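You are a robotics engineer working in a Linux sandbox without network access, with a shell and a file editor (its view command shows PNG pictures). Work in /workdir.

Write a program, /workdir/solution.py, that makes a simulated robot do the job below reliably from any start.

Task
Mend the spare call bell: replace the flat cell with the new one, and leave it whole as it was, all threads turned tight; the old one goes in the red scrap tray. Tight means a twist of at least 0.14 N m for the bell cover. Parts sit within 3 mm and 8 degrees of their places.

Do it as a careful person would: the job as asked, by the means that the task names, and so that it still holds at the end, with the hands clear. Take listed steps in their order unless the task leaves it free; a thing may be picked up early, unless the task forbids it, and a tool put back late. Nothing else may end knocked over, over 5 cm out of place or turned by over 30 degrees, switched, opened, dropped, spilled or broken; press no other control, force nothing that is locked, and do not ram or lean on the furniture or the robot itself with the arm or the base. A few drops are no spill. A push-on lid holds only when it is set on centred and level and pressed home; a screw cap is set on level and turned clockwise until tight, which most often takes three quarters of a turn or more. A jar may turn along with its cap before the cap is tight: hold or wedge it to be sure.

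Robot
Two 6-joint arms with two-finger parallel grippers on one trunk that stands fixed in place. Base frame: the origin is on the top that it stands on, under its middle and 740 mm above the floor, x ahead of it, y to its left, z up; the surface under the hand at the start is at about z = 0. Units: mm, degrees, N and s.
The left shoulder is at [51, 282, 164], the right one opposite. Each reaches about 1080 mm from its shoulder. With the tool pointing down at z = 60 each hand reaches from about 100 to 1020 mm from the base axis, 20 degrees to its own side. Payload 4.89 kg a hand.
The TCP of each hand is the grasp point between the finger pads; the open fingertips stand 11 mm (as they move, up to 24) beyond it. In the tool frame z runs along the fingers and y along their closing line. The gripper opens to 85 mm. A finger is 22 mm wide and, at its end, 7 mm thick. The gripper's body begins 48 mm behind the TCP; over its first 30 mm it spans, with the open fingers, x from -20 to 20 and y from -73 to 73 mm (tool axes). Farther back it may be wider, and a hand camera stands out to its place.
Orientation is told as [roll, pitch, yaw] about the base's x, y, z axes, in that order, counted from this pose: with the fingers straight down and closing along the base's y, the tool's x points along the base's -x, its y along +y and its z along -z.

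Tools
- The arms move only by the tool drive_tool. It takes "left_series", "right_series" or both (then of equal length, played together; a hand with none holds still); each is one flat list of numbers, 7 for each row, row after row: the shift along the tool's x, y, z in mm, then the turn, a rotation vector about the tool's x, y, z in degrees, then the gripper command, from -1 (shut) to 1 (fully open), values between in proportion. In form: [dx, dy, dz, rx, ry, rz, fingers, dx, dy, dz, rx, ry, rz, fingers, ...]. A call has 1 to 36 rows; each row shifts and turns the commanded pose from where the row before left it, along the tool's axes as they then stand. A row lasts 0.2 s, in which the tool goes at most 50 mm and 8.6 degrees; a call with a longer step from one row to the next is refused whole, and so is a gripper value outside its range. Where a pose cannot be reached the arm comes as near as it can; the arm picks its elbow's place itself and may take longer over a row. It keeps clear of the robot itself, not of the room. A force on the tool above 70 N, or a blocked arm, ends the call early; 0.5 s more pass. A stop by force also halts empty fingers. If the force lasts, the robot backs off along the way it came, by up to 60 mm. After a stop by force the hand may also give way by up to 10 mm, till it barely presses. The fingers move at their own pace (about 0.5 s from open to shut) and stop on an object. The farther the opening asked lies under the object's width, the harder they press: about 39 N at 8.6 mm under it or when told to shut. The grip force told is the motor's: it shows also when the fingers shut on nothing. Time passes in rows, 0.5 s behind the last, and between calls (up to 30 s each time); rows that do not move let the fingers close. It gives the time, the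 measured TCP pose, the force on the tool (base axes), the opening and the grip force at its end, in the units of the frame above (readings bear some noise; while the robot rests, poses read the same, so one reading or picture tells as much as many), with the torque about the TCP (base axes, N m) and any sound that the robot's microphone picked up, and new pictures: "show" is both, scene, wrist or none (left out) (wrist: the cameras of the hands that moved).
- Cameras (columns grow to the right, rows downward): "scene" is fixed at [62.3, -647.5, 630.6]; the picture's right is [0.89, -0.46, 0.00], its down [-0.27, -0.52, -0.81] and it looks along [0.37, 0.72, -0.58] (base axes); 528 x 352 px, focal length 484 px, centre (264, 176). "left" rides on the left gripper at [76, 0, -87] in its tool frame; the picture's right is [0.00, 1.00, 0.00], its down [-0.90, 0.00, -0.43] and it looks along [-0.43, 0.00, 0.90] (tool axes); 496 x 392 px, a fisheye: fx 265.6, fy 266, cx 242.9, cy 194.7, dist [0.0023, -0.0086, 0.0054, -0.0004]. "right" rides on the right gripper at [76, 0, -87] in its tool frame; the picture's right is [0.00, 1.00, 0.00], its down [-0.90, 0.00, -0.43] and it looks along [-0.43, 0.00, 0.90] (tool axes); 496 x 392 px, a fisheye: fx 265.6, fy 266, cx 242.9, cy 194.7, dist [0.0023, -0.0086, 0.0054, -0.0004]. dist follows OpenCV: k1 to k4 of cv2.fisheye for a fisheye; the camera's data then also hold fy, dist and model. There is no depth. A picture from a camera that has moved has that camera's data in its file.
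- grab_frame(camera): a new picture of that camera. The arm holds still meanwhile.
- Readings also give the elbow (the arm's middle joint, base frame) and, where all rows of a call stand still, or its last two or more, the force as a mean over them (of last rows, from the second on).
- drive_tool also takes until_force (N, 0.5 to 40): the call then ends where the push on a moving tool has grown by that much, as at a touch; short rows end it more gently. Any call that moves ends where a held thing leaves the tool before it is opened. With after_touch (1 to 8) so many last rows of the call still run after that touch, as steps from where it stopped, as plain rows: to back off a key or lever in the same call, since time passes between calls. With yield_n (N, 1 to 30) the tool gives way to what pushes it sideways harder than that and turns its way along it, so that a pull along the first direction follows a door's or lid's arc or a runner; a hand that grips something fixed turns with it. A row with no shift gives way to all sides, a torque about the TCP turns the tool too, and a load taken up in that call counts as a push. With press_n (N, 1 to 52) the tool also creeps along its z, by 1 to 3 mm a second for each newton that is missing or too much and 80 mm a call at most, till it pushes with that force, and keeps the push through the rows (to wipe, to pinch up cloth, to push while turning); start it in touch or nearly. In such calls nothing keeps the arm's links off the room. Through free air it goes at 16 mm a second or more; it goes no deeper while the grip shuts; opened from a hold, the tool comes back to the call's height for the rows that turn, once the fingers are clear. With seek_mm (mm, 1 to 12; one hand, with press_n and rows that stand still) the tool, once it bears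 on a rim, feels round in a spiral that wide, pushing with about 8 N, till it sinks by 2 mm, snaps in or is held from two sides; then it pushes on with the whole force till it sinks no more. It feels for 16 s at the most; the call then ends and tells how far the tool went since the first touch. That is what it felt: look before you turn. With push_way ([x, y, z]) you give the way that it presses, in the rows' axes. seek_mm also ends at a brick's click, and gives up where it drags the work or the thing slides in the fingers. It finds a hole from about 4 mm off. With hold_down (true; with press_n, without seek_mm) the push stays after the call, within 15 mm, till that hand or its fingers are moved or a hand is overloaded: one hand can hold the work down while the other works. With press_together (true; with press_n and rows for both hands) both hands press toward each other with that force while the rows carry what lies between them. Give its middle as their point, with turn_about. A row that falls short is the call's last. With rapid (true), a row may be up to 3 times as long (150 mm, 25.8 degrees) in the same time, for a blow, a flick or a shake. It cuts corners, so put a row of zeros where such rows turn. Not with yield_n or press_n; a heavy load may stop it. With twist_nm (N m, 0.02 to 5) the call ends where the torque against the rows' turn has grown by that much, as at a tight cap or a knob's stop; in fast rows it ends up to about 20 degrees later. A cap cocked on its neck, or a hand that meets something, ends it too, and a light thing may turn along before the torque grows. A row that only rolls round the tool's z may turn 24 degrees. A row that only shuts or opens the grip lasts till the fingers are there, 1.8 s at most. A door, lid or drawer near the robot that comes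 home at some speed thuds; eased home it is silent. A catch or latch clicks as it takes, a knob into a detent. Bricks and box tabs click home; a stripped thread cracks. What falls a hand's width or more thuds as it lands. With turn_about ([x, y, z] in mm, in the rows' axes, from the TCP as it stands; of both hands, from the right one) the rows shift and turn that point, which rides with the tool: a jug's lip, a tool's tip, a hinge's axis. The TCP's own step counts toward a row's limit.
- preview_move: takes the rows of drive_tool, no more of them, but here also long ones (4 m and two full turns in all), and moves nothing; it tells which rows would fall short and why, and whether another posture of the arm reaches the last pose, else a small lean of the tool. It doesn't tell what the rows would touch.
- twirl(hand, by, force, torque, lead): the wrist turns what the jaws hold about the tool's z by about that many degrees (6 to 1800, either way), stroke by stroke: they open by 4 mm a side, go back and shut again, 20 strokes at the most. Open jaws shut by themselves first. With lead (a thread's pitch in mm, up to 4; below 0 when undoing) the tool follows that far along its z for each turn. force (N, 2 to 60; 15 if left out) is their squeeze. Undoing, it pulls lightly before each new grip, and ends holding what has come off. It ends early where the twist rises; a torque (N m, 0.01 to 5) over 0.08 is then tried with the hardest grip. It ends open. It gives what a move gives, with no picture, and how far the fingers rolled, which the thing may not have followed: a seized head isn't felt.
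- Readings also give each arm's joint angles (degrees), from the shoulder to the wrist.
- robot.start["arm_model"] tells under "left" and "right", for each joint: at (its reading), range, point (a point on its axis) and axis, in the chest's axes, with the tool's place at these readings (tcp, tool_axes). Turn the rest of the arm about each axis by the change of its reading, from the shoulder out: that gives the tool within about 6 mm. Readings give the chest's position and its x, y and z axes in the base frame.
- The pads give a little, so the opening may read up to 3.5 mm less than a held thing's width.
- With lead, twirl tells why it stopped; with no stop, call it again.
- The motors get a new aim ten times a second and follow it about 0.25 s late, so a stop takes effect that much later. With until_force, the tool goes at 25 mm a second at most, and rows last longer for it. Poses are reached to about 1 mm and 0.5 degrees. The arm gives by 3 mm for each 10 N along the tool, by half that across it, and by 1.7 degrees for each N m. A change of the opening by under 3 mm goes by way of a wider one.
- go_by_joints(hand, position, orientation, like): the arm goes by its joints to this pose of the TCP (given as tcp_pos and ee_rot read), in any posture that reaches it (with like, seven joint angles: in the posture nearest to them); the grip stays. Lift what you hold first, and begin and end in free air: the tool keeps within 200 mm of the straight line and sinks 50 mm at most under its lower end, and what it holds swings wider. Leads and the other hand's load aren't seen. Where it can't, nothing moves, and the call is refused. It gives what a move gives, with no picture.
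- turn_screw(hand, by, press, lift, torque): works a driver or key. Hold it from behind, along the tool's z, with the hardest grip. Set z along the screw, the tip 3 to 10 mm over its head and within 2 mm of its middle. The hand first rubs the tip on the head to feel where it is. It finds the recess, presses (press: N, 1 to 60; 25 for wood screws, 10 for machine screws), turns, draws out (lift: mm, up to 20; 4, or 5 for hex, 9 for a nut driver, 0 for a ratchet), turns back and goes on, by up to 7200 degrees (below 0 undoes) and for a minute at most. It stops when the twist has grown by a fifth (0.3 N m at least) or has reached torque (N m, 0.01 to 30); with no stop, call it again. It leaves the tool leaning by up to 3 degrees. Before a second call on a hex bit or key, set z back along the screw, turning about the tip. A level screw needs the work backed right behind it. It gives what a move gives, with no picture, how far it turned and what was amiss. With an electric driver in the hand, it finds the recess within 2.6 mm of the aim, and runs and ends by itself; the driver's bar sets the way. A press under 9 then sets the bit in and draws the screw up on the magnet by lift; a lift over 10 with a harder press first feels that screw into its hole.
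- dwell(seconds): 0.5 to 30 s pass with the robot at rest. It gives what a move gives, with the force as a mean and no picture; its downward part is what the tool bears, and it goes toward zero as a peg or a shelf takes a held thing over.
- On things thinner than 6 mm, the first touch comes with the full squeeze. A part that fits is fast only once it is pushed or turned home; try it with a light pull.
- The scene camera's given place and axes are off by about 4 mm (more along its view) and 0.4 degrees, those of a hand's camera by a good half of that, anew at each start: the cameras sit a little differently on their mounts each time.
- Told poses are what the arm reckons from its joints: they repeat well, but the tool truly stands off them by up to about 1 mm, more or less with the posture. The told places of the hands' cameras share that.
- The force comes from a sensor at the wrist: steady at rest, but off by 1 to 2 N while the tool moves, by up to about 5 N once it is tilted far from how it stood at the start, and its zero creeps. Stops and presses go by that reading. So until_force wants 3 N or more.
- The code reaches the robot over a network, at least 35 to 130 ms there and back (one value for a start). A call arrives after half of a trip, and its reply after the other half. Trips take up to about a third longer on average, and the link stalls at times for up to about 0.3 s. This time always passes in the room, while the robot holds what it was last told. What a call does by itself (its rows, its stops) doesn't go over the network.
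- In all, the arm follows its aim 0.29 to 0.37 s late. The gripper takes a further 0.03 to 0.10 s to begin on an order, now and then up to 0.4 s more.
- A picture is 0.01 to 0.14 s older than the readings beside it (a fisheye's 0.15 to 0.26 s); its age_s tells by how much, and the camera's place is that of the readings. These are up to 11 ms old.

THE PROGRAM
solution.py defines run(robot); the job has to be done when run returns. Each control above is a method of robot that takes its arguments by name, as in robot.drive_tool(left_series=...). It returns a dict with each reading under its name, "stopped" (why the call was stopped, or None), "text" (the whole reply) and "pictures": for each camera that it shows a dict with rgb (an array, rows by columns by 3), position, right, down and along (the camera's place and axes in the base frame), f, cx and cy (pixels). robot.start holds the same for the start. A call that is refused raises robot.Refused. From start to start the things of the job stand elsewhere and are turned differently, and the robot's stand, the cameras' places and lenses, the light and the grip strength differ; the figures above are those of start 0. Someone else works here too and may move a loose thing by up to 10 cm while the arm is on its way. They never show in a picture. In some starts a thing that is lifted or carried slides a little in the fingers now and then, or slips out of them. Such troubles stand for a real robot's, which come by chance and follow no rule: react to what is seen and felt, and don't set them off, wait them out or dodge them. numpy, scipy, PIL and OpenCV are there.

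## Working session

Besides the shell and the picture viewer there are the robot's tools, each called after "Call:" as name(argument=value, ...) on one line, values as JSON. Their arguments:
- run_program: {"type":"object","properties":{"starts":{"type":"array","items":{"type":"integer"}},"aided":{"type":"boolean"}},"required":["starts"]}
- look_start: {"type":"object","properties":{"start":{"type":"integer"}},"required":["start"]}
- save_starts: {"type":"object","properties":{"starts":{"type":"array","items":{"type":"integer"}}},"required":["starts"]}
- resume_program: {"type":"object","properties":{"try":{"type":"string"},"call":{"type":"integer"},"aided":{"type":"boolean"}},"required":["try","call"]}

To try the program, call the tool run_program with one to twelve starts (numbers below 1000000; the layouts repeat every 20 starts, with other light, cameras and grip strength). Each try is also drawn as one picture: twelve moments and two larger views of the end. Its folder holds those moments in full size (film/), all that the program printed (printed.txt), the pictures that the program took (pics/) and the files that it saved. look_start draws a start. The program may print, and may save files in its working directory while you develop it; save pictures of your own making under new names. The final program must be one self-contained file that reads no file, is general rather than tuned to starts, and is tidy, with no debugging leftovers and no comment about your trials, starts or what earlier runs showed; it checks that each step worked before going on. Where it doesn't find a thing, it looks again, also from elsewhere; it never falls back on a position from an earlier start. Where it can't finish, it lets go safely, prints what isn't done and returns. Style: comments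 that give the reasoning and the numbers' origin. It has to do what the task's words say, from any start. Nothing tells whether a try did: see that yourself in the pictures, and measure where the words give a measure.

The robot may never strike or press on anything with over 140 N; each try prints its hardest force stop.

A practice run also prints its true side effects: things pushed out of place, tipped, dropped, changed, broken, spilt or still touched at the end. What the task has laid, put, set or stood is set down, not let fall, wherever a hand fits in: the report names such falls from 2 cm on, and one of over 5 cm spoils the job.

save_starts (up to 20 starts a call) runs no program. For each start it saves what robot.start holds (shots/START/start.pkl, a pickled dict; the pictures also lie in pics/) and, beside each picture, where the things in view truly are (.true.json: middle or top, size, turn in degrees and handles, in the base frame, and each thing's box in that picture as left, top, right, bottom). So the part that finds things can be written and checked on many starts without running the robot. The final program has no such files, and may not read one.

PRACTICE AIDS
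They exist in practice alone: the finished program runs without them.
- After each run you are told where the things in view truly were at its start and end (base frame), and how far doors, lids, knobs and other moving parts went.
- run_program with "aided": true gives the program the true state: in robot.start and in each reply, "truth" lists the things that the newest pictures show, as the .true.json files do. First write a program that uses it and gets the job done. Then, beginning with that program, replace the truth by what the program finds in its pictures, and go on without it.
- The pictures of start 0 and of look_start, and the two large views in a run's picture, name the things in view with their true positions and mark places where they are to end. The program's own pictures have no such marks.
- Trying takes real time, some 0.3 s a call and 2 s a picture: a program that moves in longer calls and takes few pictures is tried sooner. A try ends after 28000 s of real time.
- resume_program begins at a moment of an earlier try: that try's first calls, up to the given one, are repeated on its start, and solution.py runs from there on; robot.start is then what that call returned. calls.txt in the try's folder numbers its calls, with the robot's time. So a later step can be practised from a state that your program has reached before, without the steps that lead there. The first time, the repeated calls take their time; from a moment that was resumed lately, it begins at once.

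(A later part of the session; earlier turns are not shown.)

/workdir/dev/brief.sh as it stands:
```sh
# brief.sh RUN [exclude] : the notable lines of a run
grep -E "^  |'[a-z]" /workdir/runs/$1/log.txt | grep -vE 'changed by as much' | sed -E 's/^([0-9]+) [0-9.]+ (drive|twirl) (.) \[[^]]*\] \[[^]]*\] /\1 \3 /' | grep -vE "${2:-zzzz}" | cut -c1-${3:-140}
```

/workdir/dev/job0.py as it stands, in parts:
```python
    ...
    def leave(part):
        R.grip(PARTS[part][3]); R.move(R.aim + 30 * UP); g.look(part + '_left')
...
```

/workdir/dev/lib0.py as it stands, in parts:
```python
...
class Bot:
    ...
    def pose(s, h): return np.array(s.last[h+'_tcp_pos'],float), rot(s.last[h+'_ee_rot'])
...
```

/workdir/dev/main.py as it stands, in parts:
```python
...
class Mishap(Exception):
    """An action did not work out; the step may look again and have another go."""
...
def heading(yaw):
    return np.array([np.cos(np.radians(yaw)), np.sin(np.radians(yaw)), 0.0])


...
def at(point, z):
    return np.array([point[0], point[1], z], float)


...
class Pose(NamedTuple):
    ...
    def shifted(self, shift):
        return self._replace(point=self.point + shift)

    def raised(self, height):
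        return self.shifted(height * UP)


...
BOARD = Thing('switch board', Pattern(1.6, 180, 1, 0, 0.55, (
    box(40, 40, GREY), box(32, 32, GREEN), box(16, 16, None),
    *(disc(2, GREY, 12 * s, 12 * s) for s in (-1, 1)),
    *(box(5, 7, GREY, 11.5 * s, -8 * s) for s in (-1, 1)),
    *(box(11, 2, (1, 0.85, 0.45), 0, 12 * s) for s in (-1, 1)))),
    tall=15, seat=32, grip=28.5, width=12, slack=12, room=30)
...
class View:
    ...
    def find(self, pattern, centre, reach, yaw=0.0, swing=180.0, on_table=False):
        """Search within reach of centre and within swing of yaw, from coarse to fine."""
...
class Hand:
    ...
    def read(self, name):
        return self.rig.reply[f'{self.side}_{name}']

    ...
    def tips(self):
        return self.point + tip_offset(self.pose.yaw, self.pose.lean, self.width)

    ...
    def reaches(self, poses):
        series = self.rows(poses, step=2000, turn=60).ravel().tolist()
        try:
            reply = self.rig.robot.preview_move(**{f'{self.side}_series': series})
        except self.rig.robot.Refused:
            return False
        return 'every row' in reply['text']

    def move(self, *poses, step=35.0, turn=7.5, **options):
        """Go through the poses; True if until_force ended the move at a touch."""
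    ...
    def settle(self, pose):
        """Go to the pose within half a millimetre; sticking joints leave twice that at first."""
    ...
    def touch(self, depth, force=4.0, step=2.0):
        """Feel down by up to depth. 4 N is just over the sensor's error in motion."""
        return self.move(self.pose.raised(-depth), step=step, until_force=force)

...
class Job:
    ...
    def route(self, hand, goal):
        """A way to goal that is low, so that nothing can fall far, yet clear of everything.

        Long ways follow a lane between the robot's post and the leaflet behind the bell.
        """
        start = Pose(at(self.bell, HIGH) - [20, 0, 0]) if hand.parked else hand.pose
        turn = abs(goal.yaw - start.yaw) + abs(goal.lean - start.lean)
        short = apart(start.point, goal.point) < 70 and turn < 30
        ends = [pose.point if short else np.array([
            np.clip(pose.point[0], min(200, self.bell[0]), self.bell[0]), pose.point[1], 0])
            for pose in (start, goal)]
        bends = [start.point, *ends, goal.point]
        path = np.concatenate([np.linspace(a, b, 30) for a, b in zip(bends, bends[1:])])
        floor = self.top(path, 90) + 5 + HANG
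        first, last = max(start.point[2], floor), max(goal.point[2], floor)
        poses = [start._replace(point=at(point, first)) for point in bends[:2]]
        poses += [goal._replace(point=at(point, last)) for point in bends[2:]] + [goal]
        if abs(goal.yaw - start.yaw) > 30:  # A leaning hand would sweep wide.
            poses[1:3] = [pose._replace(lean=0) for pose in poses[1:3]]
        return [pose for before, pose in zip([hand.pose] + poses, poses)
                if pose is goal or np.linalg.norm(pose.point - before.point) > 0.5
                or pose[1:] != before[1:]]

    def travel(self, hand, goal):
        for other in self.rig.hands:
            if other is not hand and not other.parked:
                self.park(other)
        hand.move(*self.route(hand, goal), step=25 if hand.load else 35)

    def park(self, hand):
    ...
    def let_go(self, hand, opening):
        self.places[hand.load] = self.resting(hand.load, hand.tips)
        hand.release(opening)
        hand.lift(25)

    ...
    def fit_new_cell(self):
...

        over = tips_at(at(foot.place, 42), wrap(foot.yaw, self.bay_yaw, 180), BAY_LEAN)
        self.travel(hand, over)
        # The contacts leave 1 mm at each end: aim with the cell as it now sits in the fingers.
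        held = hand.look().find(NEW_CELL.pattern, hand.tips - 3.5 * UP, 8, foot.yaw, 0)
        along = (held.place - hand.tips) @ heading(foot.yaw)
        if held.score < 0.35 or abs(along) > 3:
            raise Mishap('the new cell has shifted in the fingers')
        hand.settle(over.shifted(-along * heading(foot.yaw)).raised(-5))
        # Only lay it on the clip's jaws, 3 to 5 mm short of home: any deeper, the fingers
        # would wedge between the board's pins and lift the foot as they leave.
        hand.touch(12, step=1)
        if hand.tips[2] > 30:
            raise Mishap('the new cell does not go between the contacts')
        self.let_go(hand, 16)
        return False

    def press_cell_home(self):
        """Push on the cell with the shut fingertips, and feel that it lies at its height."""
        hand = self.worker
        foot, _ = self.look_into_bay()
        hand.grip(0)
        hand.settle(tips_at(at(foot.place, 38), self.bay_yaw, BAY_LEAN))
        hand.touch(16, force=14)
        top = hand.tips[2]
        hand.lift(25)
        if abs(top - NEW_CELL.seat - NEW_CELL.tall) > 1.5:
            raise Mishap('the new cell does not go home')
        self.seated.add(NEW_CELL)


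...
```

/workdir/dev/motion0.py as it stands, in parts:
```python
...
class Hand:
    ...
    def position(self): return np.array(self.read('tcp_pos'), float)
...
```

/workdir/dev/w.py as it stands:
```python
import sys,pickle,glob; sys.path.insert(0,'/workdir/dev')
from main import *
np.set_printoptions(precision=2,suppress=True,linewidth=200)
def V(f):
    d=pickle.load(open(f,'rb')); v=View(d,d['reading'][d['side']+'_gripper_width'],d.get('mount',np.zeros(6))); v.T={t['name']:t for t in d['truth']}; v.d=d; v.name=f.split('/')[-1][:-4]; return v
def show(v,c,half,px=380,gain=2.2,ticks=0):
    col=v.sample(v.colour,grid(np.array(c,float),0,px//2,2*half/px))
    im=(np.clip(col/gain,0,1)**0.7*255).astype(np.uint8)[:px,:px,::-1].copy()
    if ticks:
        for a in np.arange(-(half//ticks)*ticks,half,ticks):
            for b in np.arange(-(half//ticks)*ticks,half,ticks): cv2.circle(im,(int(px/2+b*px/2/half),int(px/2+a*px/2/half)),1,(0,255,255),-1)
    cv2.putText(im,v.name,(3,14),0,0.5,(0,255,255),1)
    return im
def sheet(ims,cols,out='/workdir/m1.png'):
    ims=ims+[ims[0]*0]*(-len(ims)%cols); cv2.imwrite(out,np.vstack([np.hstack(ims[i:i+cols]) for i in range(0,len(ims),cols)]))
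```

```bash
cd /workdir && grep -B5 -A12 "MISHAP" runs/028_start47/log.txt | cut -c1-135; for r in 52 57 58 51 47; do bash dev/brief.sh 028_start$r | grep -E "rolled|touch . (switch|key|cover)" | tail -4 | cut -c1-130; done
```

```text
149 252.1 drive r [353.7, 51.1, 86.3] [0.1, 0.2, 2.6] F [-0.1, 0.1, 0.0] w 24.0 0.2 []
150 254.3 drive r [353.8, 51.3, 60.9] [0.1, 0.2, 2.6] F [-0.1, -0.3, 0.1] w 23.6 0.0 []
151 255.2 drive r [353.8, 51.3, 60.8] [0.1, 0.2, 2.6] F [-0.2, -0.5, 0.4] w 23.6 0.1 []
152 256.4 drive r [353.5, 51.1, 61.2] [-0.2, 0.2, 2.5] F [0.0, -3.0, 0.8] w 12.0 17.4 []
153 258.2 drive r [332.2, -4.7, 70.3] [0.3, 0.2, 2.5] F [0.2, 0.9, 0.2] w 4.8 0.1 ['stopped in row 7 (right hand): the held thing left 
  MISHAP the switch board slipped from the fingers
154 259.9 drive r [332.9, -1.7, 70.4] [0.2, 0.2, 2.6] F [-0.5, -0.3, -0.1] w 14.8 0.0 []
155 261.1 drive r [332.8, -1.9, 95.7] [0.3, 0.1, 2.5] F [-0.6, -0.3, -0.8] w 14.8 0.1 []
  == take the switch board off
157 262.7 drive r [383.4, -2.2, 85.2] [-0.1, -0.3, 0.2] F [-0.6, -0.4, -0.2] w 14.8 0.0 []
158 263.7 drive r [383.4, -2.1, 85.3] [-0.1, -0.3, 0.2] F [-0.6, -0.5, 0.0] w 14.8 0.1 []
    T switch board [332.0, -26.0, 9.0] -44.0 7
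  see switch board 0.82 [332.7, -25.4, 0.0] -44.0
160 265.4 drive r [382.4, -24.6, 84.6] [0.3, 0.3, -0.3] F [-0.3, 0.0, -0.4] w 14.8 0.1 []
161 266.4 drive r [382.5, -24.6, 84.7] [0.3, 0.3, -0.3] F [-0.6, -0.2, -0.3] w 14.8 0.1 []
  see switch board 0.77 [333.0, -24.8, 0.0] -44.0
  == put the old cell in the tray
163 271.7 drive r [333.8, 100.5, 105.3] [0.2, 24.9, -89.7] F [0.3, -0.3, -0.1] w 14.8 0.2 []
--
  touch l None tips [354.3, 50.9, 19.5] tcp 43.0
186 310.9 drive l [354.6, 56.2, 42.6] [-0.2, -40.2, -89.8] F [-0.4, 2.0, 15.5] w 49.2 1.9 []
187 312.1 drive r [353.9, 41.1, 48.6] [0.1, 45.3, -85.8] F [0.3, -0.8, 11.2] w 13.2 0.0 []
188 313.2 drive r [354.0, 41.0, 48.4] [0.2, 45.1, -85.8] F [0.1, -0.2, 11.4] w 10.0 26.4 []
189 314.8 drive r [354.1, 41.1, 57.9] [0.1, 45.0, -86.0] F [1.0, -0.3, 0.5] w 0.0 0.3 ['stopped in row 5 (right hand): the held thing l
  MISHAP the old cell slipped from the fingers
190 316.5 drive l [354.6, 56.2, 42.8] [-0.2, -40.3, -89.9] F [0.5, 1.6, 0.8] w 59.6 0.0 []
191 320.2 drive l [344.0, 250.6, 379.5] [0.2, -0.3, -89.9] F [0.1, -0.4, -0.2] w 60.0 0.1 []
192 323.9 drive l [379.8, 449.7, 380.0] [-0.1, 0.1, 0.0] F [0.1, -0.9, -0.6] w 59.6 0.1 []
193 324.9 drive r [354.1, 41.1, 57.7] [0.1, 45.0, -86.0] F [0.8, -0.7, 0.7] w 10.0 0.0 []
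194 326.1 drive r [354.1, 41.1, 82.4] [0.1, 45.0, -86.0] F [1.1, -0.6, 0.3] w 10.0 0.1 []
  == put the old cell in the tray
196 327.9 drive r [335.2, 102.5, 104.5] [0.0, 24.9, -89.9] F [0.7, -0.3, 0.2] w 10.0 0.0 []
197 328.9 drive r [335.4, 102.5, 104.5] [0.0, 24.9, -89.9] F [1.0, -0.4, 0.2] w 10.0 0.0 []
  see tray 0.77 [334.7, 253.3, 0.0] -89.78
199 334.4 drive r [403.2, 51.0, 94.5] [0.2, 0.1, -0.2] F [-0.5, -0.5, -0.6] w 10.0 0.0 []
200 335.4 drive r [403.1, 51.0, 94.6] [0.2, 0.1, -0.2] F [-0.4, -0.3, -0.5] w 10.0 0.1 []
    T flat cell [355.0, 50.0, 25.0] -90.0 8
  touch l switch board tips [305.1, -50.3, 35.8] tcp 60.3
  touch l key tips [305.7, -50.3, 46.7] tcp 70.4
  touch l cover tips [304.8, -50.5, 27.7] tcp 47.5
318 l F [-0.3, 0.0, 0.0] w 70.8 0.1 ['fingers rolled: 687.0', 'strokes: 6', 'stopped: the twist at the wrist rose to the torque as
  touch r switch board tips [254.4, 50.1, 35.9] tcp 60.4
  touch r key tips [254.0, 49.8, 45.9] tcp 69.6
  touch r cover tips [253.6, 49.4, 27.6] tcp 47.4
322 r F [-0.4, 0.0, 0.2] w 70.3 0.1 ['fingers rolled: 718.0', 'strokes: 7', 'stopped: the twist at the wrist rose to the torque as
  touch r switch board tips [206.5, -0.7, 36.6] tcp 61.1
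  touch r key tips [207.0, -0.6, 46.6] tcp 70.2
  touch r cover tips [206.7, -0.3, 27.3] tcp 47.2
362 r F [0.9, -0.2, -0.6] w 70.7 0.1 ['fingers rolled: 719.0', 'strokes: 7', 'stopped: the twist at the wrist rose to the torque a
  touch r switch board tips [355.7, 49.0, 36.2] tcp 60.7
  touch r key tips [355.9, 48.8, 47.2] tcp 70.8
  touch r cover tips [354.8, 49.2, 28.2] tcp 48.1
296 r F [-0.5, -0.4, -0.2] w 70.5 0.1 ['fingers rolled: 729.0', 'strokes: 7', 'stopped: the twist at the wrist rose to the torque 
  touch r switch board tips [355.2, 50.4, 35.6] tcp 60.1
  touch r key tips [355.1, 48.9, 46.8] tcp 70.5
  touch r cover tips [354.4, 49.7, 28.1] tcp 48.0
331 r F [0.1, 0.0, -0.5] w 70.4 0.0 ['fingers rolled: 725.0', 'strokes: 7', 'stopped: the twist at the wrist rose to the torque as
```

```bash
cd /workdir && for r in 027_start41 028_start52 028_start57 028_start58 028_start51 028_start47; do echo $r; awk '/== put the old/{g=1} /== put the switch board back/{g=0} g' runs/$r/log.txt | grep -E "see (foot|old)|T new cell|touch . new|see new cell .* 19.5" | cut -c1-60 | tr -s ' ' | sed 's/see //; s/cell //; s/touch . new tips/TOUCH/' | tr '\n' ';'; echo; done
```

```text
027_start41
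 old 0.89 [255.9, -100.6, 19.5] -89.78; foot 0.88 [255.9, -100.3, 0.0] 271.33; old 0.88 [256.5, -99.8, 19.5] -89.78; foot 0.89 [255.6, -100.3, 0.0] 271.33; foot 0.89 [255.0, -100.9, 0.0] 270.0; T new [254.0, -100.0, 44.0] -90.0 6; TOUCH [255.3, -99.8, 27.0] tcp 52.1; T new [255.0, -100.0, 29.0] -90.0 7; new 0.89 [255.8, -100.2, 19.5] -90.22; foot 0.89 [255.6, -99.7, 0.0] 270.44; T new [255.0, -100.0, 25.0] -90.0 7; new 0.9 [255.7, -99.7, 19.5] -90.22; foot 0.89 [255.6, -99.9, 0.0] 270.44;
028_start52
 old 0.88 [305.2, -50.2, 19.5] -89.33; foot 0.88 [304.8, -49.8, 0.0] 271.33; foot 0.88 [304.4, -50.2, 0.0] 270.44; T new [304.0, -51.0, 44.0] -89.0 32; TOUCH [304.8, -50.0, 27.5] tcp 52.5; T new [305.0, -50.0, 29.0] -89.0 32; new 0.89 [305.6, -50.2, 19.5] -88.89; foot 0.88 [304.6, -49.6, 0.0] 270.44; T new [305.0, -50.0, 25.0] -89.0 29; new 0.89 [305.0, -49.8, 19.5] -88.44; foot 0.88 [305.0, -50.0, 0.0] 270.44;
028_start57
 old 0.89 [254.1, 50.4, 19.5] -90.22; foot 0.83 [253.7, 50.1, 0.0] 270.44; foot 0.82 [253.7, 49.7, 0.0] 269.56; T new [254.0, 49.0, 43.0] -91.0 10; TOUCH [254.0, 50.3, 28.2] tcp 53.3; T new [254.0, 49.0, 29.0] -91.0 10; new 0.9 [253.8, 49.6, 19.5] -91.11; foot 0.82 [253.3, 49.3, 0.0] 269.56; T new [254.0, 49.0, 25.0] -91.0 12; new 0.9 [253.7, 49.9, 19.5] -90.67; foot 0.89 [253.5, 49.9, 0.0] 270.0;
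028_start58
 old 0.89 [206.3, -0.4, 19.5] -90.22; foot 0.84 [206.3, -0.3, 0.0] 270.44; foot 0.83 [206.5, -0.4, 0.0] 270.0; T new [206.0, -1.0, 43.0] -90.0 13; TOUCH [206.1, -1.6, 32.2] tcp 57.4; TOUCH [166.6, 95.4, 3.5] tcp 28.6; T new [166.0, 95.0, 5.0] -90.0 11; foot 0.83 [206.5, -0.6, 0.0] 270.0; T new [206.0, -2.0, 43.0] -90.0 11; TOUCH [206.4, -1.3, 31.8] tcp 56.9; TOUCH [166.7, 96.1, 3.4] tcp 28.5; T new [166.0, 95.0, 5.0] -90.0 11; foot 0.84 [206.9, -0.8, 0.0] 269.56; T new [207.0, -1.0, 43.0] -91.0 9; TOUCH [206.9, -0.8, 27.6] tcp 52.7; T new [206.0, -1.0, 29.0] -91.0 8; new 0.9 [207.6, -1.1, 19.5] -90.67; foot 0.84 [206.7, -1.0, 0.0] 270.0; T new [206.0, -1.0, 25.0] -92.0 12; new 0.9 [206.5, -0.6, 19.5] -91.11; foot 0.9 [206.7, -0.8, 0.0] 270.0;
028_start51
 old 0.88 [355.1, 49.0, 19.5] -89.78; foot 0.83 [355.6, 49.4, 0.0] 270.44; foot 0.83 [356.0, 49.2, 0.0] 270.0; T new [356.0, 49.0, 43.0] -91.0 9; TOUCH [355.6, 49.8, 27.8] tcp 52.9; T new [356.0, 49.0, 28.0] -91.0 9; new 0.85 [355.4, 49.6, 19.5] -89.78; foot 0.83 [356.0, 49.2, 0.0] 269.56; T new [356.0, 49.0, 25.0] -91.0 14; new 0.89 [355.3, 48.9, 19.5] -90.67; foot 0.88 [355.0, 48.7, 0.0] 270.0;
028_start47
 old 0.89 [354.3, 50.7, 19.5] -91.56; foot 0.85 [353.8, 50.9, 0.0] 270.0; old 0.89 [354.6, 50.4, 19.5] -90.22; foot 0.86 [354.2, 50.4, 0.0] 269.56; foot 0.86 [354.3, 50.6, 0.0] 269.11; T new [355.0, 50.0, 44.0] -91.0 10; TOUCH [354.9, 50.6, 28.6] tcp 53.7; T new [356.0, 49.0, 30.0] -91.0 17; new 0.89 [355.6, 51.2, 19.5] -89.78; foot 0.86 [354.7, 49.6, 0.0] 269.56; T new [355.0, 50.0, 25.0] -92.0 10; new 0.89 [354.7, 50.3, 19.5] -91.56; foot 0.88 [354.9, 50.2, 0.0] 269.56;
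```

```bash
cd /workdir && python3 - <<'EOF'
p='/workdir/dev/main.py'; s=open(p).read()
def rep(a,b):
    global s
    assert s.count(a)==1,(s.count(a),a)
    s=s.replace(a,b)
def between(a,b,new):
    global s
    i=s.index(a); j=s.index(b,i); s=s[:i]+new+s[j:]
rep('''        if abs(goal.yaw - start.yaw) > 30:  # A leaning hand would sweep wide.
            poses[1:3] = [pose._replace(lean=0) for pose in poses[1:3]]
''','''        if abs(goal.yaw - start.yaw) > 60 and min(abs(start.lean), abs(goal.lean)) > 10:
            # Turning all the while it leans, the hand would sweep wide.
            poses.insert(2, Pose((poses[1].point + poses[2].point) / 2, (start.yaw + goal.yaw) / 2))
''')
rep('''        hand.move(*self.route(hand, goal), step=25 if hand.load else 35)
''','''        if not hand.reaches(self.route(hand, goal)):  # Over the bell there is room to turn.
            hand.move(*self.route(hand, hand.pose._replace(point=at(self.bell, 95))))
        hand.move(*self.route(hand, goal), step=25 if hand.load else 35)
''')
between("        hand.settle(over.shifted(-along","    def press_cell_home",'''        for offset in (0, -1, 1, -2, 2):  # On a contact, an end stops the tips at 32 mm.
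            hand.settle(over.shifted((offset - along) * heading(foot.yaw)).raised(-6))
            # Only lay it on the clip's jaws, 3 to 5 mm short of home: any deeper, the fingers
            # would wedge between the board's pins and lift the foot as they leave.
            hand.touch(11, step=1)
            if hand.tips[2] < 30:
                self.let_go(hand, 16)
                return False
        raise Mishap('the new cell does not go between the contacts')

''')
open(p,'w').write(s)
EOF
awk 'length>100{print FILENAME": "FNR}' dev/main.py; cat dev/main.py dev/hook.py > solution.py; python3 -c "import ast;ast.parse(open('solution.py').read())"
```

```text
(no output)
```

Call:
run_program(starts=[54,42,43,44,45,46,48,49], aided=true)

```text
start 54: the program ran to its end; ended at 334 s after 869 calls; force stops 0; side effects: none; picture: runs/029_start54/film.png
truly, at the start (base frame, mm): bell key middle [255.0, -100.0, 49.0], turned -90.0 degrees; new cell middle [113.0, -248.0, 5.0], turned -121.0 degrees; bell cover middle [255.0, -100.0, 34.0], turned -90.0 degrees; red scrap tray top [235.0, 100.0, 4.0], turned -90.0 degrees; bell leaflet middle [460.0, -40.0, 133.0], turned -86.0 degrees; bell foot middle [255.0, -100.0, 24.0], turned -90.0 degrees; scrap tray middle [235.0, 100.0, 15.0], turned -90.0 degrees; cell rest middle [235.0, -260.0, 5.0], turned -90.0 degrees
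truly, at the end (base frame, mm): bell key middle [255.0, -100.0, 49.0], turned -90.0 degrees; new cell middle [113.0, -248.0, 5.0], turned -121.0 degrees; bell cover middle [255.0, -100.0, 34.0], turned -90.0 degrees; red scrap tray top [235.0, 100.0, 4.0], turned -90.0 degrees; cell rest middle [235.0, -260.0, 5.0], turned -90.0 degrees
mishap 117 no hand can reach the new cell
mishap 200 no hand can reach the new cell
mishap 283 no hand can reach the new cell
mishap 366 no hand can reach the new cell
mishap 449 no hand can reach the new cell
mishap 532 no hand can reach the new cell
mishap 615 no hand can reach the new cell
mishap 698 no hand can reach the new cell
mishap 781 no hand can reach the new cell
mishap 864 no hand can reach the new cell
mishap 866 no hand can reach the new cell
Could not lay the new cell ready: no hand can reach the new cell.
Not done: lay the new cell ready; take the cover off; take the key off; take the switch board off; put the old cell in the tray; fit the new cell; put the switch board back; put the key back; screw the cover tight.

start 42: the program ran to its end; ended at 613 s after 409 calls; force stops 0; side effects: none; picture: runs/029_start42/film.png
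truly, at the start (base frame, mm): bell key middle [355.0, 0.0, 49.0], turned -90.0 degrees; new cell middle [264.0, -110.0, 5.0], turned 40.0 degrees; bell cover middle [355.0, 0.0, 34.0], turned -90.0 degrees; red scrap tray top [335.0, 200.0, 4.0], turned -90.0 degrees; bell leaflet middle [545.0, 8.0, 133.0], turned -99.0 degrees; scrap tray middle [335.0, 200.0, 15.0], turned -90.0 degrees; bell foot middle [355.0, 0.0, 24.0], turned -90.0 degrees; cell rest middle [335.0, -160.0, 5.0], turned -90.0 degrees
truly, at the end (base frame, mm): bell key middle [355.0, 0.0, 49.0], turned -89.0 degrees; new cell middle [355.0, -1.0, 25.0], turned -91.0 degrees; bell cover middle [355.0, 0.0, 34.0], turned -96.0 degrees; flat cell middle [334.0, 202.0, 9.0], turned -93.0 degrees; red scrap tray top [335.0, 200.0, 4.0], turned -90.0 degrees
mishap 354 the fingers missed the cover
The bell has its new cell and is closed tight; the old cell is in the tray.

start 43: the program ran to its end; ended at 585 s after 405 calls; force stops 0; side effects: none; picture: runs/029_start43/film.png
truly, at the start (base frame, mm): bell key middle [355.0, -100.0, 49.0], turned -90.0 degrees; new cell middle [272.0, -27.0, 5.0], turned 52.0 degrees; bell cover middle [355.0, -100.0, 34.0], turned -90.0 degrees; red scrap tray top [335.0, 100.0, 4.0], turned -90.0 degrees; bell leaflet middle [613.0, -153.0, 133.0], turned -74.0 degrees; scrap tray middle [335.0, 100.0, 15.0], turned -90.0 degrees; bell foot middle [355.0, -100.0, 24.0], turned -90.0 degrees
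truly, at the end (base frame, mm): bell key middle [355.0, -100.0, 49.0], turned -84.0 degrees; bell cover middle [355.0, -100.0, 34.0], turned -90.0 degrees; flat cell middle [337.0, 98.0, 9.0], turned -95.0 degrees; red scrap tray top [335.0, 100.0, 4.0], turned -90.0 degrees; cell rest middle [335.0, -260.0, 5.0], turned -90.0 degrees
mishap 305 the switch board does not go down on its seat
The bell has its new cell and is closed tight; the old cell is in the tray.

start 44: the program ran to its end; ended at 589 s after 389 calls; force stops 0; side effects: none; picture: runs/029_start44/film.png
truly, at the start (base frame, mm): bell key middle [305.0, -50.0, 49.0], turned -90.0 degrees; new cell middle [194.0, -61.0, 5.0], turned 63.0 degrees; bell cover middle [305.0, -50.0, 34.0], turned -90.0 degrees; red scrap tray top [285.0, 150.0, 4.0], turned -90.0 degrees; bell leaflet middle [561.0, -22.0, 133.0], turned -77.0 degrees; scrap tray middle [285.0, 150.0, 15.0], turned -90.0 degrees; cell rest middle [285.0, -210.0, 5.0], turned -90.0 degrees; bell foot middle [305.0, -50.0, 24.0], turned -90.0 degrees
truly, at the end (base frame, mm): bell key middle [306.0, -50.0, 49.0], turned -88.0 degrees; bell cover middle [305.0, -50.0, 34.0], turned -90.0 degrees; flat cell middle [285.0, 148.0, 9.0], turned -90.0 degrees; red scrap tray top [286.0, 148.0, 4.0], turned -90.0 degrees
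mishap 291 the switch board does not go down on its seat
The bell has its new cell and is closed tight; the old cell is in the tray.

start 45: the program ran to its end; ended at 595 s after 391 calls; force stops 0; side effects: none; picture: runs/029_start45/film.png
truly, at the start (base frame, mm): bell key middle [255.0, -50.0, 49.0], turned -90.0 degrees; new cell middle [103.0, -99.0, 5.0], turned 143.0 degrees; bell cover middle [255.0, -50.0, 34.0], turned -90.0 degrees; red scrap tray top [235.0, 150.0, 4.0], turned -90.0 degrees; bell leaflet middle [454.0, 84.0, 133.0], turned -84.0 degrees; cell rest middle [235.0, -210.0, 5.0], turned -90.0 degrees; scrap tray middle [235.0, 150.0, 15.0], turned -90.0 degrees; bell foot middle [255.0, -50.0, 24.0], turned -90.0 degrees
truly, at the end (base frame, mm): bell key middle [254.0, -50.0, 49.0], turned -90.0 degrees; bell cover middle [255.0, -50.0, 34.0], turned -90.0 degrees; flat cell middle [229.0, 148.0, 9.0], turned -89.0 degrees; red scrap tray top [235.0, 149.0, 4.0], turned -90.0 degrees
The bell has its new cell and is closed tight; the old cell is in the tray.

start 46: the program ran to its end; ended at 586 s after 391 calls; force stops 0; side effects: none; picture: runs/029_start46/film.png
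truly, at the start (base frame, mm): bell key middle [355.0, 0.0, 49.0], turned -90.0 degrees; new cell middle [280.0, -102.0, 5.0], turned -94.0 degrees; bell cover middle [355.0, 0.0, 34.0], turned -90.0 degrees; red scrap tray top [335.0, 200.0, 4.0], turned -90.0 degrees; bell leaflet middle [575.0, -49.0, 133.0], turned -78.0 degrees; cell rest middle [335.0, -160.0, 5.0], turned -90.0 degrees; bell foot middle [355.0, 0.0, 24.0], turned -90.0 degrees; scrap tray middle [335.0, 200.0, 15.0], turned -90.0 degrees
truly, at the end (base frame, mm): bell key middle [355.0, 0.0, 49.0], turned -90.0 degrees; new cell middle [355.0, -1.0, 25.0], turned -90.0 degrees; bell cover middle [355.0, 0.0, 34.0], turned -89.0 degrees; flat cell middle [336.0, 196.0, 9.0], turned -92.0 degrees; red scrap tray top [335.0, 200.0, 4.0], turned -90.0 degrees; scrap tray middle [335.0, 200.0, 15.0], turned -90.0 degrees
mishap 291 the switch board slipped from the fingers
The bell has its new cell and is closed tight; the old cell is in the tray.

start 48: the program ran to its end; ended at 848 s after 614 calls; force stops 0; side effects: none; picture: runs/029_start48/film.png
truly, at the start (base frame, mm): bell key middle [355.0, 100.0, 49.0], turned -90.0 degrees; new cell middle [266.0, 162.0, 5.0], turned -102.0 degrees; bell cover middle [355.0, 100.0, 34.0], turned -90.0 degrees; red scrap tray top [335.0, 300.0, 4.0], turned -90.0 degrees; bell leaflet middle [551.0, 61.0, 133.0], turned -106.0 degrees; bell foot middle [355.0, 100.0, 24.0], turned -90.0 degrees; cell rest middle [335.0, -60.0, 5.0], turned -90.0 degrees; scrap tray middle [335.0, 300.0, 15.0], turned -90.0 degrees
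truly, at the end (base frame, mm): bell key middle [355.0, 100.0, 49.0], turned -88.0 degrees; new cell middle [355.0, 99.0, 25.0], turned -89.0 degrees; bell cover middle [355.0, 100.0, 34.0], turned -88.0 degrees; flat cell middle [331.0, 297.0, 9.0], turned -94.0 degrees; red scrap tray top [335.0, 300.0, 4.0], turned -90.0 degrees; scrap tray middle [335.0, 300.0, 15.0], turned -90.0 degrees
mishap 211 the old cell slipped from the fingers
mishap 323 the switch board slipped from the fingers
mishap 356 the fingers missed the switch board
mishap 416 the switch board does not go down on its seat
mishap 443 the switch board does not go down on its seat
mishap 469 the switch board does not go down on its seat
mishap 495 the switch board does not go down on its seat
The bell has its new cell and is closed tight; the old cell is in the tray.

start 49: the program ran to its end; ended at 692 s after 452 calls; force stops 0; side effects: none; picture: runs/029_start49/film.png
truly, at the start (base frame, mm): bell key middle [255.0, -50.0, 49.0], turned -90.0 degrees; new cell middle [418.0, -202.0, 5.0], turned -92.0 degrees; bell cover middle [255.0, -50.0, 34.0], turned -90.0 degrees; red scrap tray top [235.0, 150.0, 4.0], turned -90.0 degrees; bell leaflet middle [481.0, 65.0, 133.0], turned -83.0 degrees; scrap tray middle [235.0, 150.0, 15.0], turned -90.0 degrees; bell foot middle [255.0, -50.0, 24.0], turned -90.0 degrees; cell rest middle [235.0, -210.0, 5.0], turned -90.0 degrees
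truly, at the end (base frame, mm): bell key middle [255.0, -49.0, 49.0], turned -89.0 degrees; bell cover middle [255.0, -50.0, 34.0], turned -91.0 degrees; flat cell middle [237.0, 144.0, 9.0], turned -91.0 degrees; red scrap tray top [236.0, 147.0, 4.0], turned -90.0 degrees
mishap 222 the old cell slipped from the fingers
mishap 265 the old cell does not get to the floor of the tray
The bell has its new cell and is closed tight; the old cell is in the tray.
```

```bash
cd /workdir; cp dev/main.py dev/main_v2.py; bash dev/brief.sh 029_start48 "    no |==" | awk '/T switch board/{c++} c>=2' | sed -n 1,200p | grep -E "switch|foot|MISHAP" | cut -c1-100 | tail -62; for r in 43 44; do echo $r; bash dev/brief.sh 029_start$r "    no " | awk '/== put the switch board back/{g=1} /== put the key/{g=0} g' | cut -c1-100; done
```

```text
    T switch board [334.0, 29.0, 13.0] 114.0 17
  see foot 0.88 [355.5, 98.9, 0.0] 270.0
  see switch board NONE (0.4603419899940491, array([333.70783031,  36.10077615,  32.        ]))
  see switch board 0.71 [334.7, 30.2, 0.0] -67.56
  grip right switch board 25.1 [334.7, 30.2, 28.5] 22.44 0.0 12
  MISHAP the fingers missed the switch board
    T switch board [332.0, 30.0, 9.0] 104.0 7
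  see foot 0.88 [355.5, 98.9, 0.0] 270.0
  see switch board NONE (0.5342532992362976, array([333.36818429,  28.68348498,   0.        ]))
  see switch board NONE (0.5364001393318176, array([333.35196281,  28.73091994,   0.        ]))
  see switch board NONE (0.35751768946647644, array([330.55236928,  37.35627993,  32.        ]))
  see switch board NONE (0.4035186469554901, array([332.94057204,  29.06925302,   0.        ]))
  see switch board NONE (0.2940273880958557, array([337.61113069,  36.27047857,  32.        ]))
  see switch board 0.56 [333.0, 28.0, 0.0] -76.44
  grip right switch board 22.14 [333.0, 28.0, 28.5] 13.56 0.0 12
  touch r switch board tips [356.2, 99.0, 42.6] tcp 67.1
  MISHAP the switch board does not go down on its seat
  touch r switch board tips [332.4, 28.0, 6.9] tcp 31.4
    T switch board [331.0, 28.0, 9.0] 104.0 6
  see foot 0.88 [355.7, 98.9, 0.0] 269.56
  see switch board 0.58 [332.7, 26.8, 0.0] -75.11
  grip right switch board 19.17 [332.7, 26.8, 28.5] 14.89 0.0 12
  touch r switch board tips [356.0, 99.7, 39.0] tcp 63.5
  MISHAP the switch board does not go down on its seat
  touch r switch board tips [332.4, 25.9, 6.9] tcp 31.4
    T switch board [332.0, 26.0, 9.0] 105.0 6
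  see foot 0.88 [355.7, 98.4, 0.0] 270.44
  see switch board 0.59 [333.2, 25.1, 0.0] -74.22
  grip right switch board 20.16 [333.2, 25.1, 28.5] 15.78 0.0 12
  touch r switch board tips [355.7, 98.2, 42.0] tcp 66.5
  MISHAP the switch board does not go down on its seat
  touch r switch board tips [332.6, 25.7, 6.4] tcp 30.9
  see foot 0.88 [355.7, 98.0, 0.0] 270.44
  see switch board 0.59 [332.8, 25.2, 0.0] -73.33
  grip right switch board 21.16 [332.8, 25.2, 28.5] 16.67 0.0 12
  touch r switch board tips [356.2, 98.3, 42.6] tcp 67.1
  MISHAP the switch board does not go down on its seat
  touch r switch board tips [332.6, 24.5, 6.8] tcp 31.3
    T switch board [331.0, 24.0, 9.0] 107.0 6
  see foot 0.88 [355.7, 98.4, 0.0] 270.0
  see switch board 0.6 [332.7, 23.4, 0.0] -72.44
  grip right switch board 18.12 [332.7, 23.4, 28.5] 17.56 0.0 12
  touch r switch board tips [355.4, 98.9, 36.2] tcp 60.7
    T switch board [355.0, 99.0, 39.0] 91.0 0
  see switch board 0.74 [355.5, 98.0, 32.0] 91.11
  see foot 0.86 [356.3, 97.8, 0.0] 270.0
  see foot 0.86 [356.1, 98.0, 0.0] 270.0
  see foot 0.85 [356.1, 98.0, 0.0] 270.0
  see foot 0.86 [356.3, 97.8, 0.0] 270.0
  see foot 0.85 [355.9, 98.2, 0.0] 270.0
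43
  == put the switch board back
  see foot 0.88 [355.1, -101.2, 0.0] 269.11
  see switch board 0.84 [323.3, 2.3, 0.0] 92.89
  grip left switch board 19.28 [323.3, 2.3, 28.5] 2.89 0.0 12
  touch l switch board tips [355.2, -101.4, 39.4] tcp 63.9
  MISHAP the switch board does not go down on its seat
  touch l switch board tips [323.7, 2.2, 3.3] tcp 27.8
  == put the switch board back
  see foot 0.88 [355.3, -101.2, 0.0] 269.11
  see switch board 0.84 [323.3, 1.6, 0.0] 92.89
  grip left switch board 21.28 [323.3, 1.6, 28.5] 2.89 0.0 12
  touch l switch board tips [355.4, -101.1, 35.7] tcp 60.2
  == put the switch board back
    T switch board [355.0, -101.0, 39.0] -91.0 0
  see switch board 0.75 [355.5, -101.5, 32.0] -89.78
  see foot 0.86 [355.3, -101.9, 0.0] 269.56
44
  == put the switch board back
  see foot 0.88 [304.1, -51.1, 0.0] 269.56
  see switch board 0.84 [232.3, -119.2, 0.0] -89.33
  grip left switch board 16.24 [232.3, -119.2, 28.5] 0.67 0.0 12
  touch l switch board tips [304.4, -51.5, 39.9] tcp 64.4
  MISHAP the switch board does not go down on its seat
  touch l switch board tips [232.2, -119.2, 3.7] tcp 28.2
  == put the switch board back
  see foot 0.88 [303.9, -51.1, 0.0] 270.0
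  see switch board 0.84 [232.3, -119.3, 0.0] 90.67
  grip left switch board 18.21 [232.3, -119.3, 28.5] 0.67 0.0 12
  touch l switch board tips [304.2, -51.5, 36.2] tcp 60.7
  == put the switch board back
    T switch board [304.0, -51.0, 39.0] -90.0 0
  see switch board 0.75 [304.0, -51.4, 32.0] -89.78
  see foot 0.86 [304.4, -51.7, 0.0] 269.11
```

```bash
cd /workdir && bash dev/brief.sh 029_start49 | awk '/== put the old/{g=1} /== fit the new/{g=0} g' | cut -c1-130; echo; bash dev/brief.sh 029_start54 | awk '/== lay/{c++} c==1' | cut -c1-70 | sed -n '1,200p' | grep -v "no left" | head -50 | tr -s ' ' | tr '\n' ';'; grep -n "no right" runs/021_start14/log.txt | head -3; grep -E "cell grip|stage" runs/021_start14/log.txt
```

```text
  == put the old cell in the tray
  see tray 0.79 [236.0, 149.1, 0.0] -90.67
  see old cell 0.89 [255.5, -49.3, 19.5] -89.33
  see foot 0.89 [255.3, -49.8, 0.0] 270.44
  touch l None tips [255.6, -49.5, 23.3] tcp 48.4
  touch r None tips [255.3, -50.1, 19.7] tcp 43.2
222 l F [0.2, 0.7, 1.1] w 0.0 0.3 ['stopped in row 5 (left hand): the held thing left the tool; the commanded pose is now the meas
  MISHAP the old cell slipped from the fingers
  == put the old cell in the tray
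    T flat cell [255.0, -50.0, 26.0] -89.0 21
  see tray 0.79 [236.0, 149.1, 0.0] -90.67
  see old cell 0.89 [256.0, -49.8, 19.5] -91.11
  see foot 0.89 [255.5, -50.2, 0.0] 269.56
  touch l None tips [255.5, -50.4, 23.6] tcp 48.6
  touch r None tips [256.1, -50.6, 20.1] tcp 43.5
255 l F [1.0, 0.6, 0.6] w 10.1 21.1 ['heard: pop']
    no left [236.2, 158.6, 31.1] 89.33 45
    no left [236.1, 154.1, 32.4] 89.33 35
    no left [236.1, 149.5, 32.9] 89.33 25
  chose [236.0, 144.8, 32.5] 89.33 15 crowd 16
  touch l old cell tips [236.1, 149.3, 14.2] tcp 40.7
  MISHAP the old cell does not get to the floor of the tray
  touch l old cell tips [255.2, -49.9, 26.6] tcp 51.7
  == put the old cell in the tray
    T flat cell [255.0, -50.0, 29.0] -86.0 17
    T scrap tray [236.0, 147.0, 15.0] -90.0 0
  see tray 0.8 [237.0, 146.6, 0.0] -90.67
  see old cell 0.89 [256.5, -49.2, 19.5] -86.22
  see foot 0.89 [255.7, -50.0, 0.0] 270.0
  touch l None tips [255.7, -49.5, 23.3] tcp 48.4
  touch r None tips [255.5, -50.6, 19.8] tcp 43.3
    no left [237.1, 156.2, 31.1] 89.33 45
    no left [237.1, 151.6, 32.4] 89.33 35
    no left [237.0, 147.0, 32.9] 89.33 25
  chose [237.0, 142.3, 32.5] 89.33 15 crowd 16
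  touch l old cell tips [237.1, 146.9, 8.0] tcp 34.5
  == put the old cell in the tray
    T flat cell [237.0, 144.0, 9.0] -91.0 11
  see tray 0.77 [236.5, 145.6, 0.0] -90.67

 == lay the new cell ready; see new cell 0.84 [111.9, -247.8, 0.0] -120.44; chose [162.7, -66.8, 28.1] 89.56 45 crowd 0; see new cell 0.87 [111.7, -249.0, 0.0] -120.44; no right [111.7, -249.0, 26.5] -120.44 0; no right [108.1, -255.0, 26.5] -120.44 0; no right [115.2, -242.9, 26.5] -120.44 0; no right [112.6, -247.3, 28.8] -120.44 20; no right [110.7, -250.7, 28.8] -120.44 -20; no right [111.7, -249.0, 26.5] 59.56 0; no right [111.7, -249.0, 25.7] -30.44 0; no right [114.2, -244.6, 28.4] 59.56 35; no right [111.7, -249.0, 25.7] 149.56 0; no right [115.2, -242.9, 26.5] 59.56 0; no right [108.1, -255.0, 26.5] 59.56 0; no right [114.2, -244.6, 28.4] -120.44 -35; no right [117.7, -252.5, 25.7] -30.44 0; no right [105.6, -245.4, 25.7] -30.44 0; no right [117.7, -252.5, 25.7] 149.56 0; no right [111.7, -249.0, 25.7] -20.44 0; no right [112.6, -247.3, 28.8] 59.56 -20; no right [111.7, -249.0, 25.7] -40.44 0; no right [111.7, -249.0, 25.7] 159.56 0; no right [105.6, -245.4, 25.7] 149.56 0; no right [118.2, -251.4, 25.7] -20.44 0; no right [105.1, -246.5, 25.7] -20.44 0; no right [117.0, -253.5, 25.7] -40.44 0; no right [106.3, -244.4, 25.7] -40.44 0; no right [110.7, -250.7, 28.8] 59.56 20; no right [105.1, -246.5, 25.7] 159.56 0; no right [118.2, -251.4, 25.7] 159.56 0; no right [111.7, -249.0, 25.7] 139.56 0; no right [109.1, -253.3, 28.4] -120.44 35; no right [106.3, -244.4, 25.7] 139.56 0; no right [117.0, -253.5, 25.7] 139.56 0; no right [109.1, -253.3, 28.4] 59.56 -35; MISHAP no hand can reach the new cell;
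```

```bash
cd /workdir && ls runs/021_start14 | grep -v pkl; grep -hE "cell grip|stage|FAIL|done" runs/021_start14/*.txt | head; python3 - <<'EOF'
import sys; sys.path.insert(0,'dev')
from w import *
ims=[]
for r in ('029_start48','028_start47','029_start46'):
  for f in sorted(glob.glob('runs/%s/*_switch.pkl'%r)):
    v=V(f); t=v.T.get('switch board')
    if t and t['tilt']>3 and len(ims)<8 and np.linalg.norm(v.position[:2]-t['centre'][:2])<45:
        c=at(t['centre'],1.6); ims.append(show(v,c,45,px=280)); print(f,t['centre'],t['tilt'],v.find(BOARD.pattern,at(c,0),10))
sheet(ims,4)
EOF
bash dev/brief.sh 029_start46 "    no " | grep -B4 -A12 MISHAP | cut -c1-110
```

```text
calls.txt
film
film.png
log.txt
pics
printed.txt
solution.py
    try: job(g); print('done')
runs/029_start48/349_switch.pkl [334.0, 29.0, 13.0] 17 Match(score=0.7102921605110168, place=array([334.81,  30.19,   0.  ]), yaw=-67.55555555555556)
runs/029_start48/366_switch.pkl [332.0, 30.0, 9.0] 7 Match(score=0.5341910719871521, place=array([333.39,  28.62,   0.  ]), yaw=-75.55555555555556)
runs/029_start48/382_switch.pkl [332.0, 30.0, 9.0] 7 Match(score=0.5364025235176086, place=array([333.36,  28.74,   0.  ]), yaw=-75.55555555555556)
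runs/029_start48/390_switch.pkl [332.0, 30.0, 9.0] 7 Match(score=0.4034003019332886, place=array([332.96,  29.03,   0.  ]), yaw=-75.11111111111111)
runs/029_start48/398_switch.pkl [332.0, 30.0, 9.0] 7 Match(score=0.555050790309906, place=array([332.89,  28.04,   0.  ]), yaw=-76.44444444444444)
runs/029_start48/431_switch.pkl [331.0, 28.0, 9.0] 6 Match(score=0.5785221457481384, place=array([332.76,  26.72,   0.  ]), yaw=-75.11111111111111)
runs/029_start48/458_switch.pkl [332.0, 26.0, 9.0] 6 Match(score=0.588604748249054, place=array([333.33,  25.12,   0.  ]), yaw=-74.22222222222223)
runs/029_start48/484_switch.pkl [331.0, 26.0, 9.0] 6 Match(score=0.5882536768913269, place=array([332.85,  25.16,   0.  ]), yaw=-73.33333333333333)
  see foot 0.88 [354.2, -0.9, 0.0] 270.0
  see switch board 0.87 [362.5, -99.9, 0.0] -89.33
  grip right switch board 16.21 [362.5, -99.9, 28.5] 0.67 0.0 12
291 r F [1.0, 1.2, 0.7] w 4.7 0.0 ['stopped in row 6 (right hand): the held thing left the tool; the commanded
  MISHAP the switch board slipped from the fingers
  == put the switch board back
    T switch board [360.0, -94.0, 7.0] -80.0 0
  see foot 0.88 [354.2, -0.9, 0.0] 270.0
  see switch board 0.86 [359.4, -93.9, 0.0] 100.89
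  grip right switch board 17.16 [359.4, -93.9, 28.5] 10.89 0.0 12
  touch r switch board tips [354.3, -0.5, 35.8] tcp 60.3
  == put the switch board back
    T switch board [355.0, -1.0, 39.0] -90.0 0
  see switch board 0.77 [354.5, -0.6, 32.0] -88.44
  see foot 0.84 [354.2, -0.9, 0.0] 269.56
  == put the key back
  see foot 0.84 [354.4, -0.9, 0.0] 269.56
```

View /workdir/m1.png

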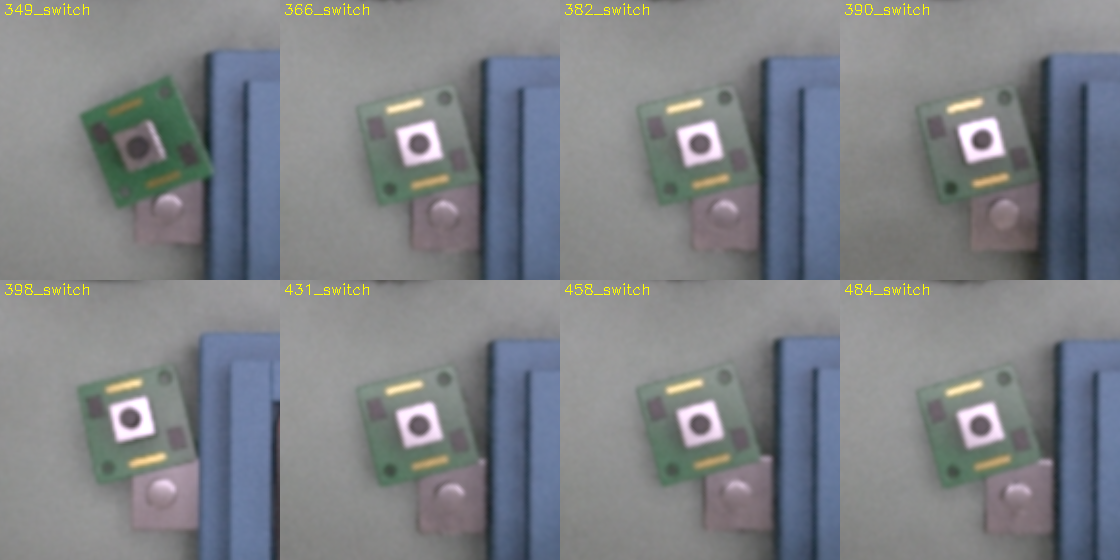

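```bash
cd /workdir && bash dev/brief.sh 029_start48 "    no |==" | grep -E "switch|MISHAP" | head -14 | cut -c1-110; grep -B3 -A3 "MISHAP the switch board slipped" runs/029_start48/log.txt | cut -c1-120; grep -E "grip|stage" runs/021_start14/log.txt runs/021_start14/printed.txt | head -5; grep -n "cell" runs/021_start14/log.txt | head -20 | cut -c1-150; tail -3 runs/021_start14/printed.txt
```

```text
  see switch board 0.75 [354.9, 97.8, 32.0] -89.78
  see switch board 0.75 [354.8, 98.0, 32.0] -89.78
  grip right switch board 23.22 [354.8, 98.0, 60.5] 0.22 0.0 12
  touch r switch board tips [362.8, -0.9, 4.2] tcp 28.7
    T switch board [363.0, -1.0, 7.0] -90.0 0
  see switch board 0.86 [362.8, -1.5, 0.0] 90.22
  MISHAP the old cell slipped from the fingers
  see switch board 0.85 [362.9, -1.6, 0.0] -89.78
  grip right switch board 17.21 [362.9, -1.6, 28.5] 0.22 0.0 12
  MISHAP the switch board slipped from the fingers
    T switch board [334.0, 29.0, 13.0] 114.0 17
  see switch board NONE (0.4603419899940491, array([333.70783031,  36.10077615,  32.        ]))
  see switch board 0.71 [334.7, 30.2, 0.0] -67.56
  grip right switch board 25.1 [334.7, 30.2, 28.5] 22.44 0.0 12
320 439.8 drive r [363.1, -1.7, 28.5] [0.0, 0.0, -0.1] F [-0.2, -0.4, 1.1] w 23.9 0.1 []
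321 440.9 drive r [363.1, -1.7, 28.6] [0.0, 0.0, 0.4] F [-0.1, 0.0, 1.2] w 12.1 22.3 []
323 443.7 drive r [355.2, 94.8, 70.8] [-0.4, 0.4, -0.2] F [-0.8, -0.3, -0.6] w 6.8 0.2 ['stopped in row 11 (right hand):
  MISHAP the switch board slipped from the fingers
324 445.1 drive r [355.5, 94.5, 70.5] [0.1, 0.6, -0.2] F [-0.2, 0.1, -0.2] w 16.7 0.1 []
325 446.2 drive r [355.1, 94.3, 95.7] [0.1, 0.6, -0.2] F [-0.4, -0.6, 0.3] w 16.7 0.0 []
  == put the switch board back
runs/021_start14/printed.txt:    p = pos(name); R.grip(wide)
5:    T survey new cell [113.0, -248.0, 5.0] -121.0 0
13:    T survey cell rest [235.0, -260.0, 5.0] -90.0 0
    def pos(n): return np.array(g.T[n]['centre'], float)
                                ~~~^^^
KeyError: 'switch board'
```

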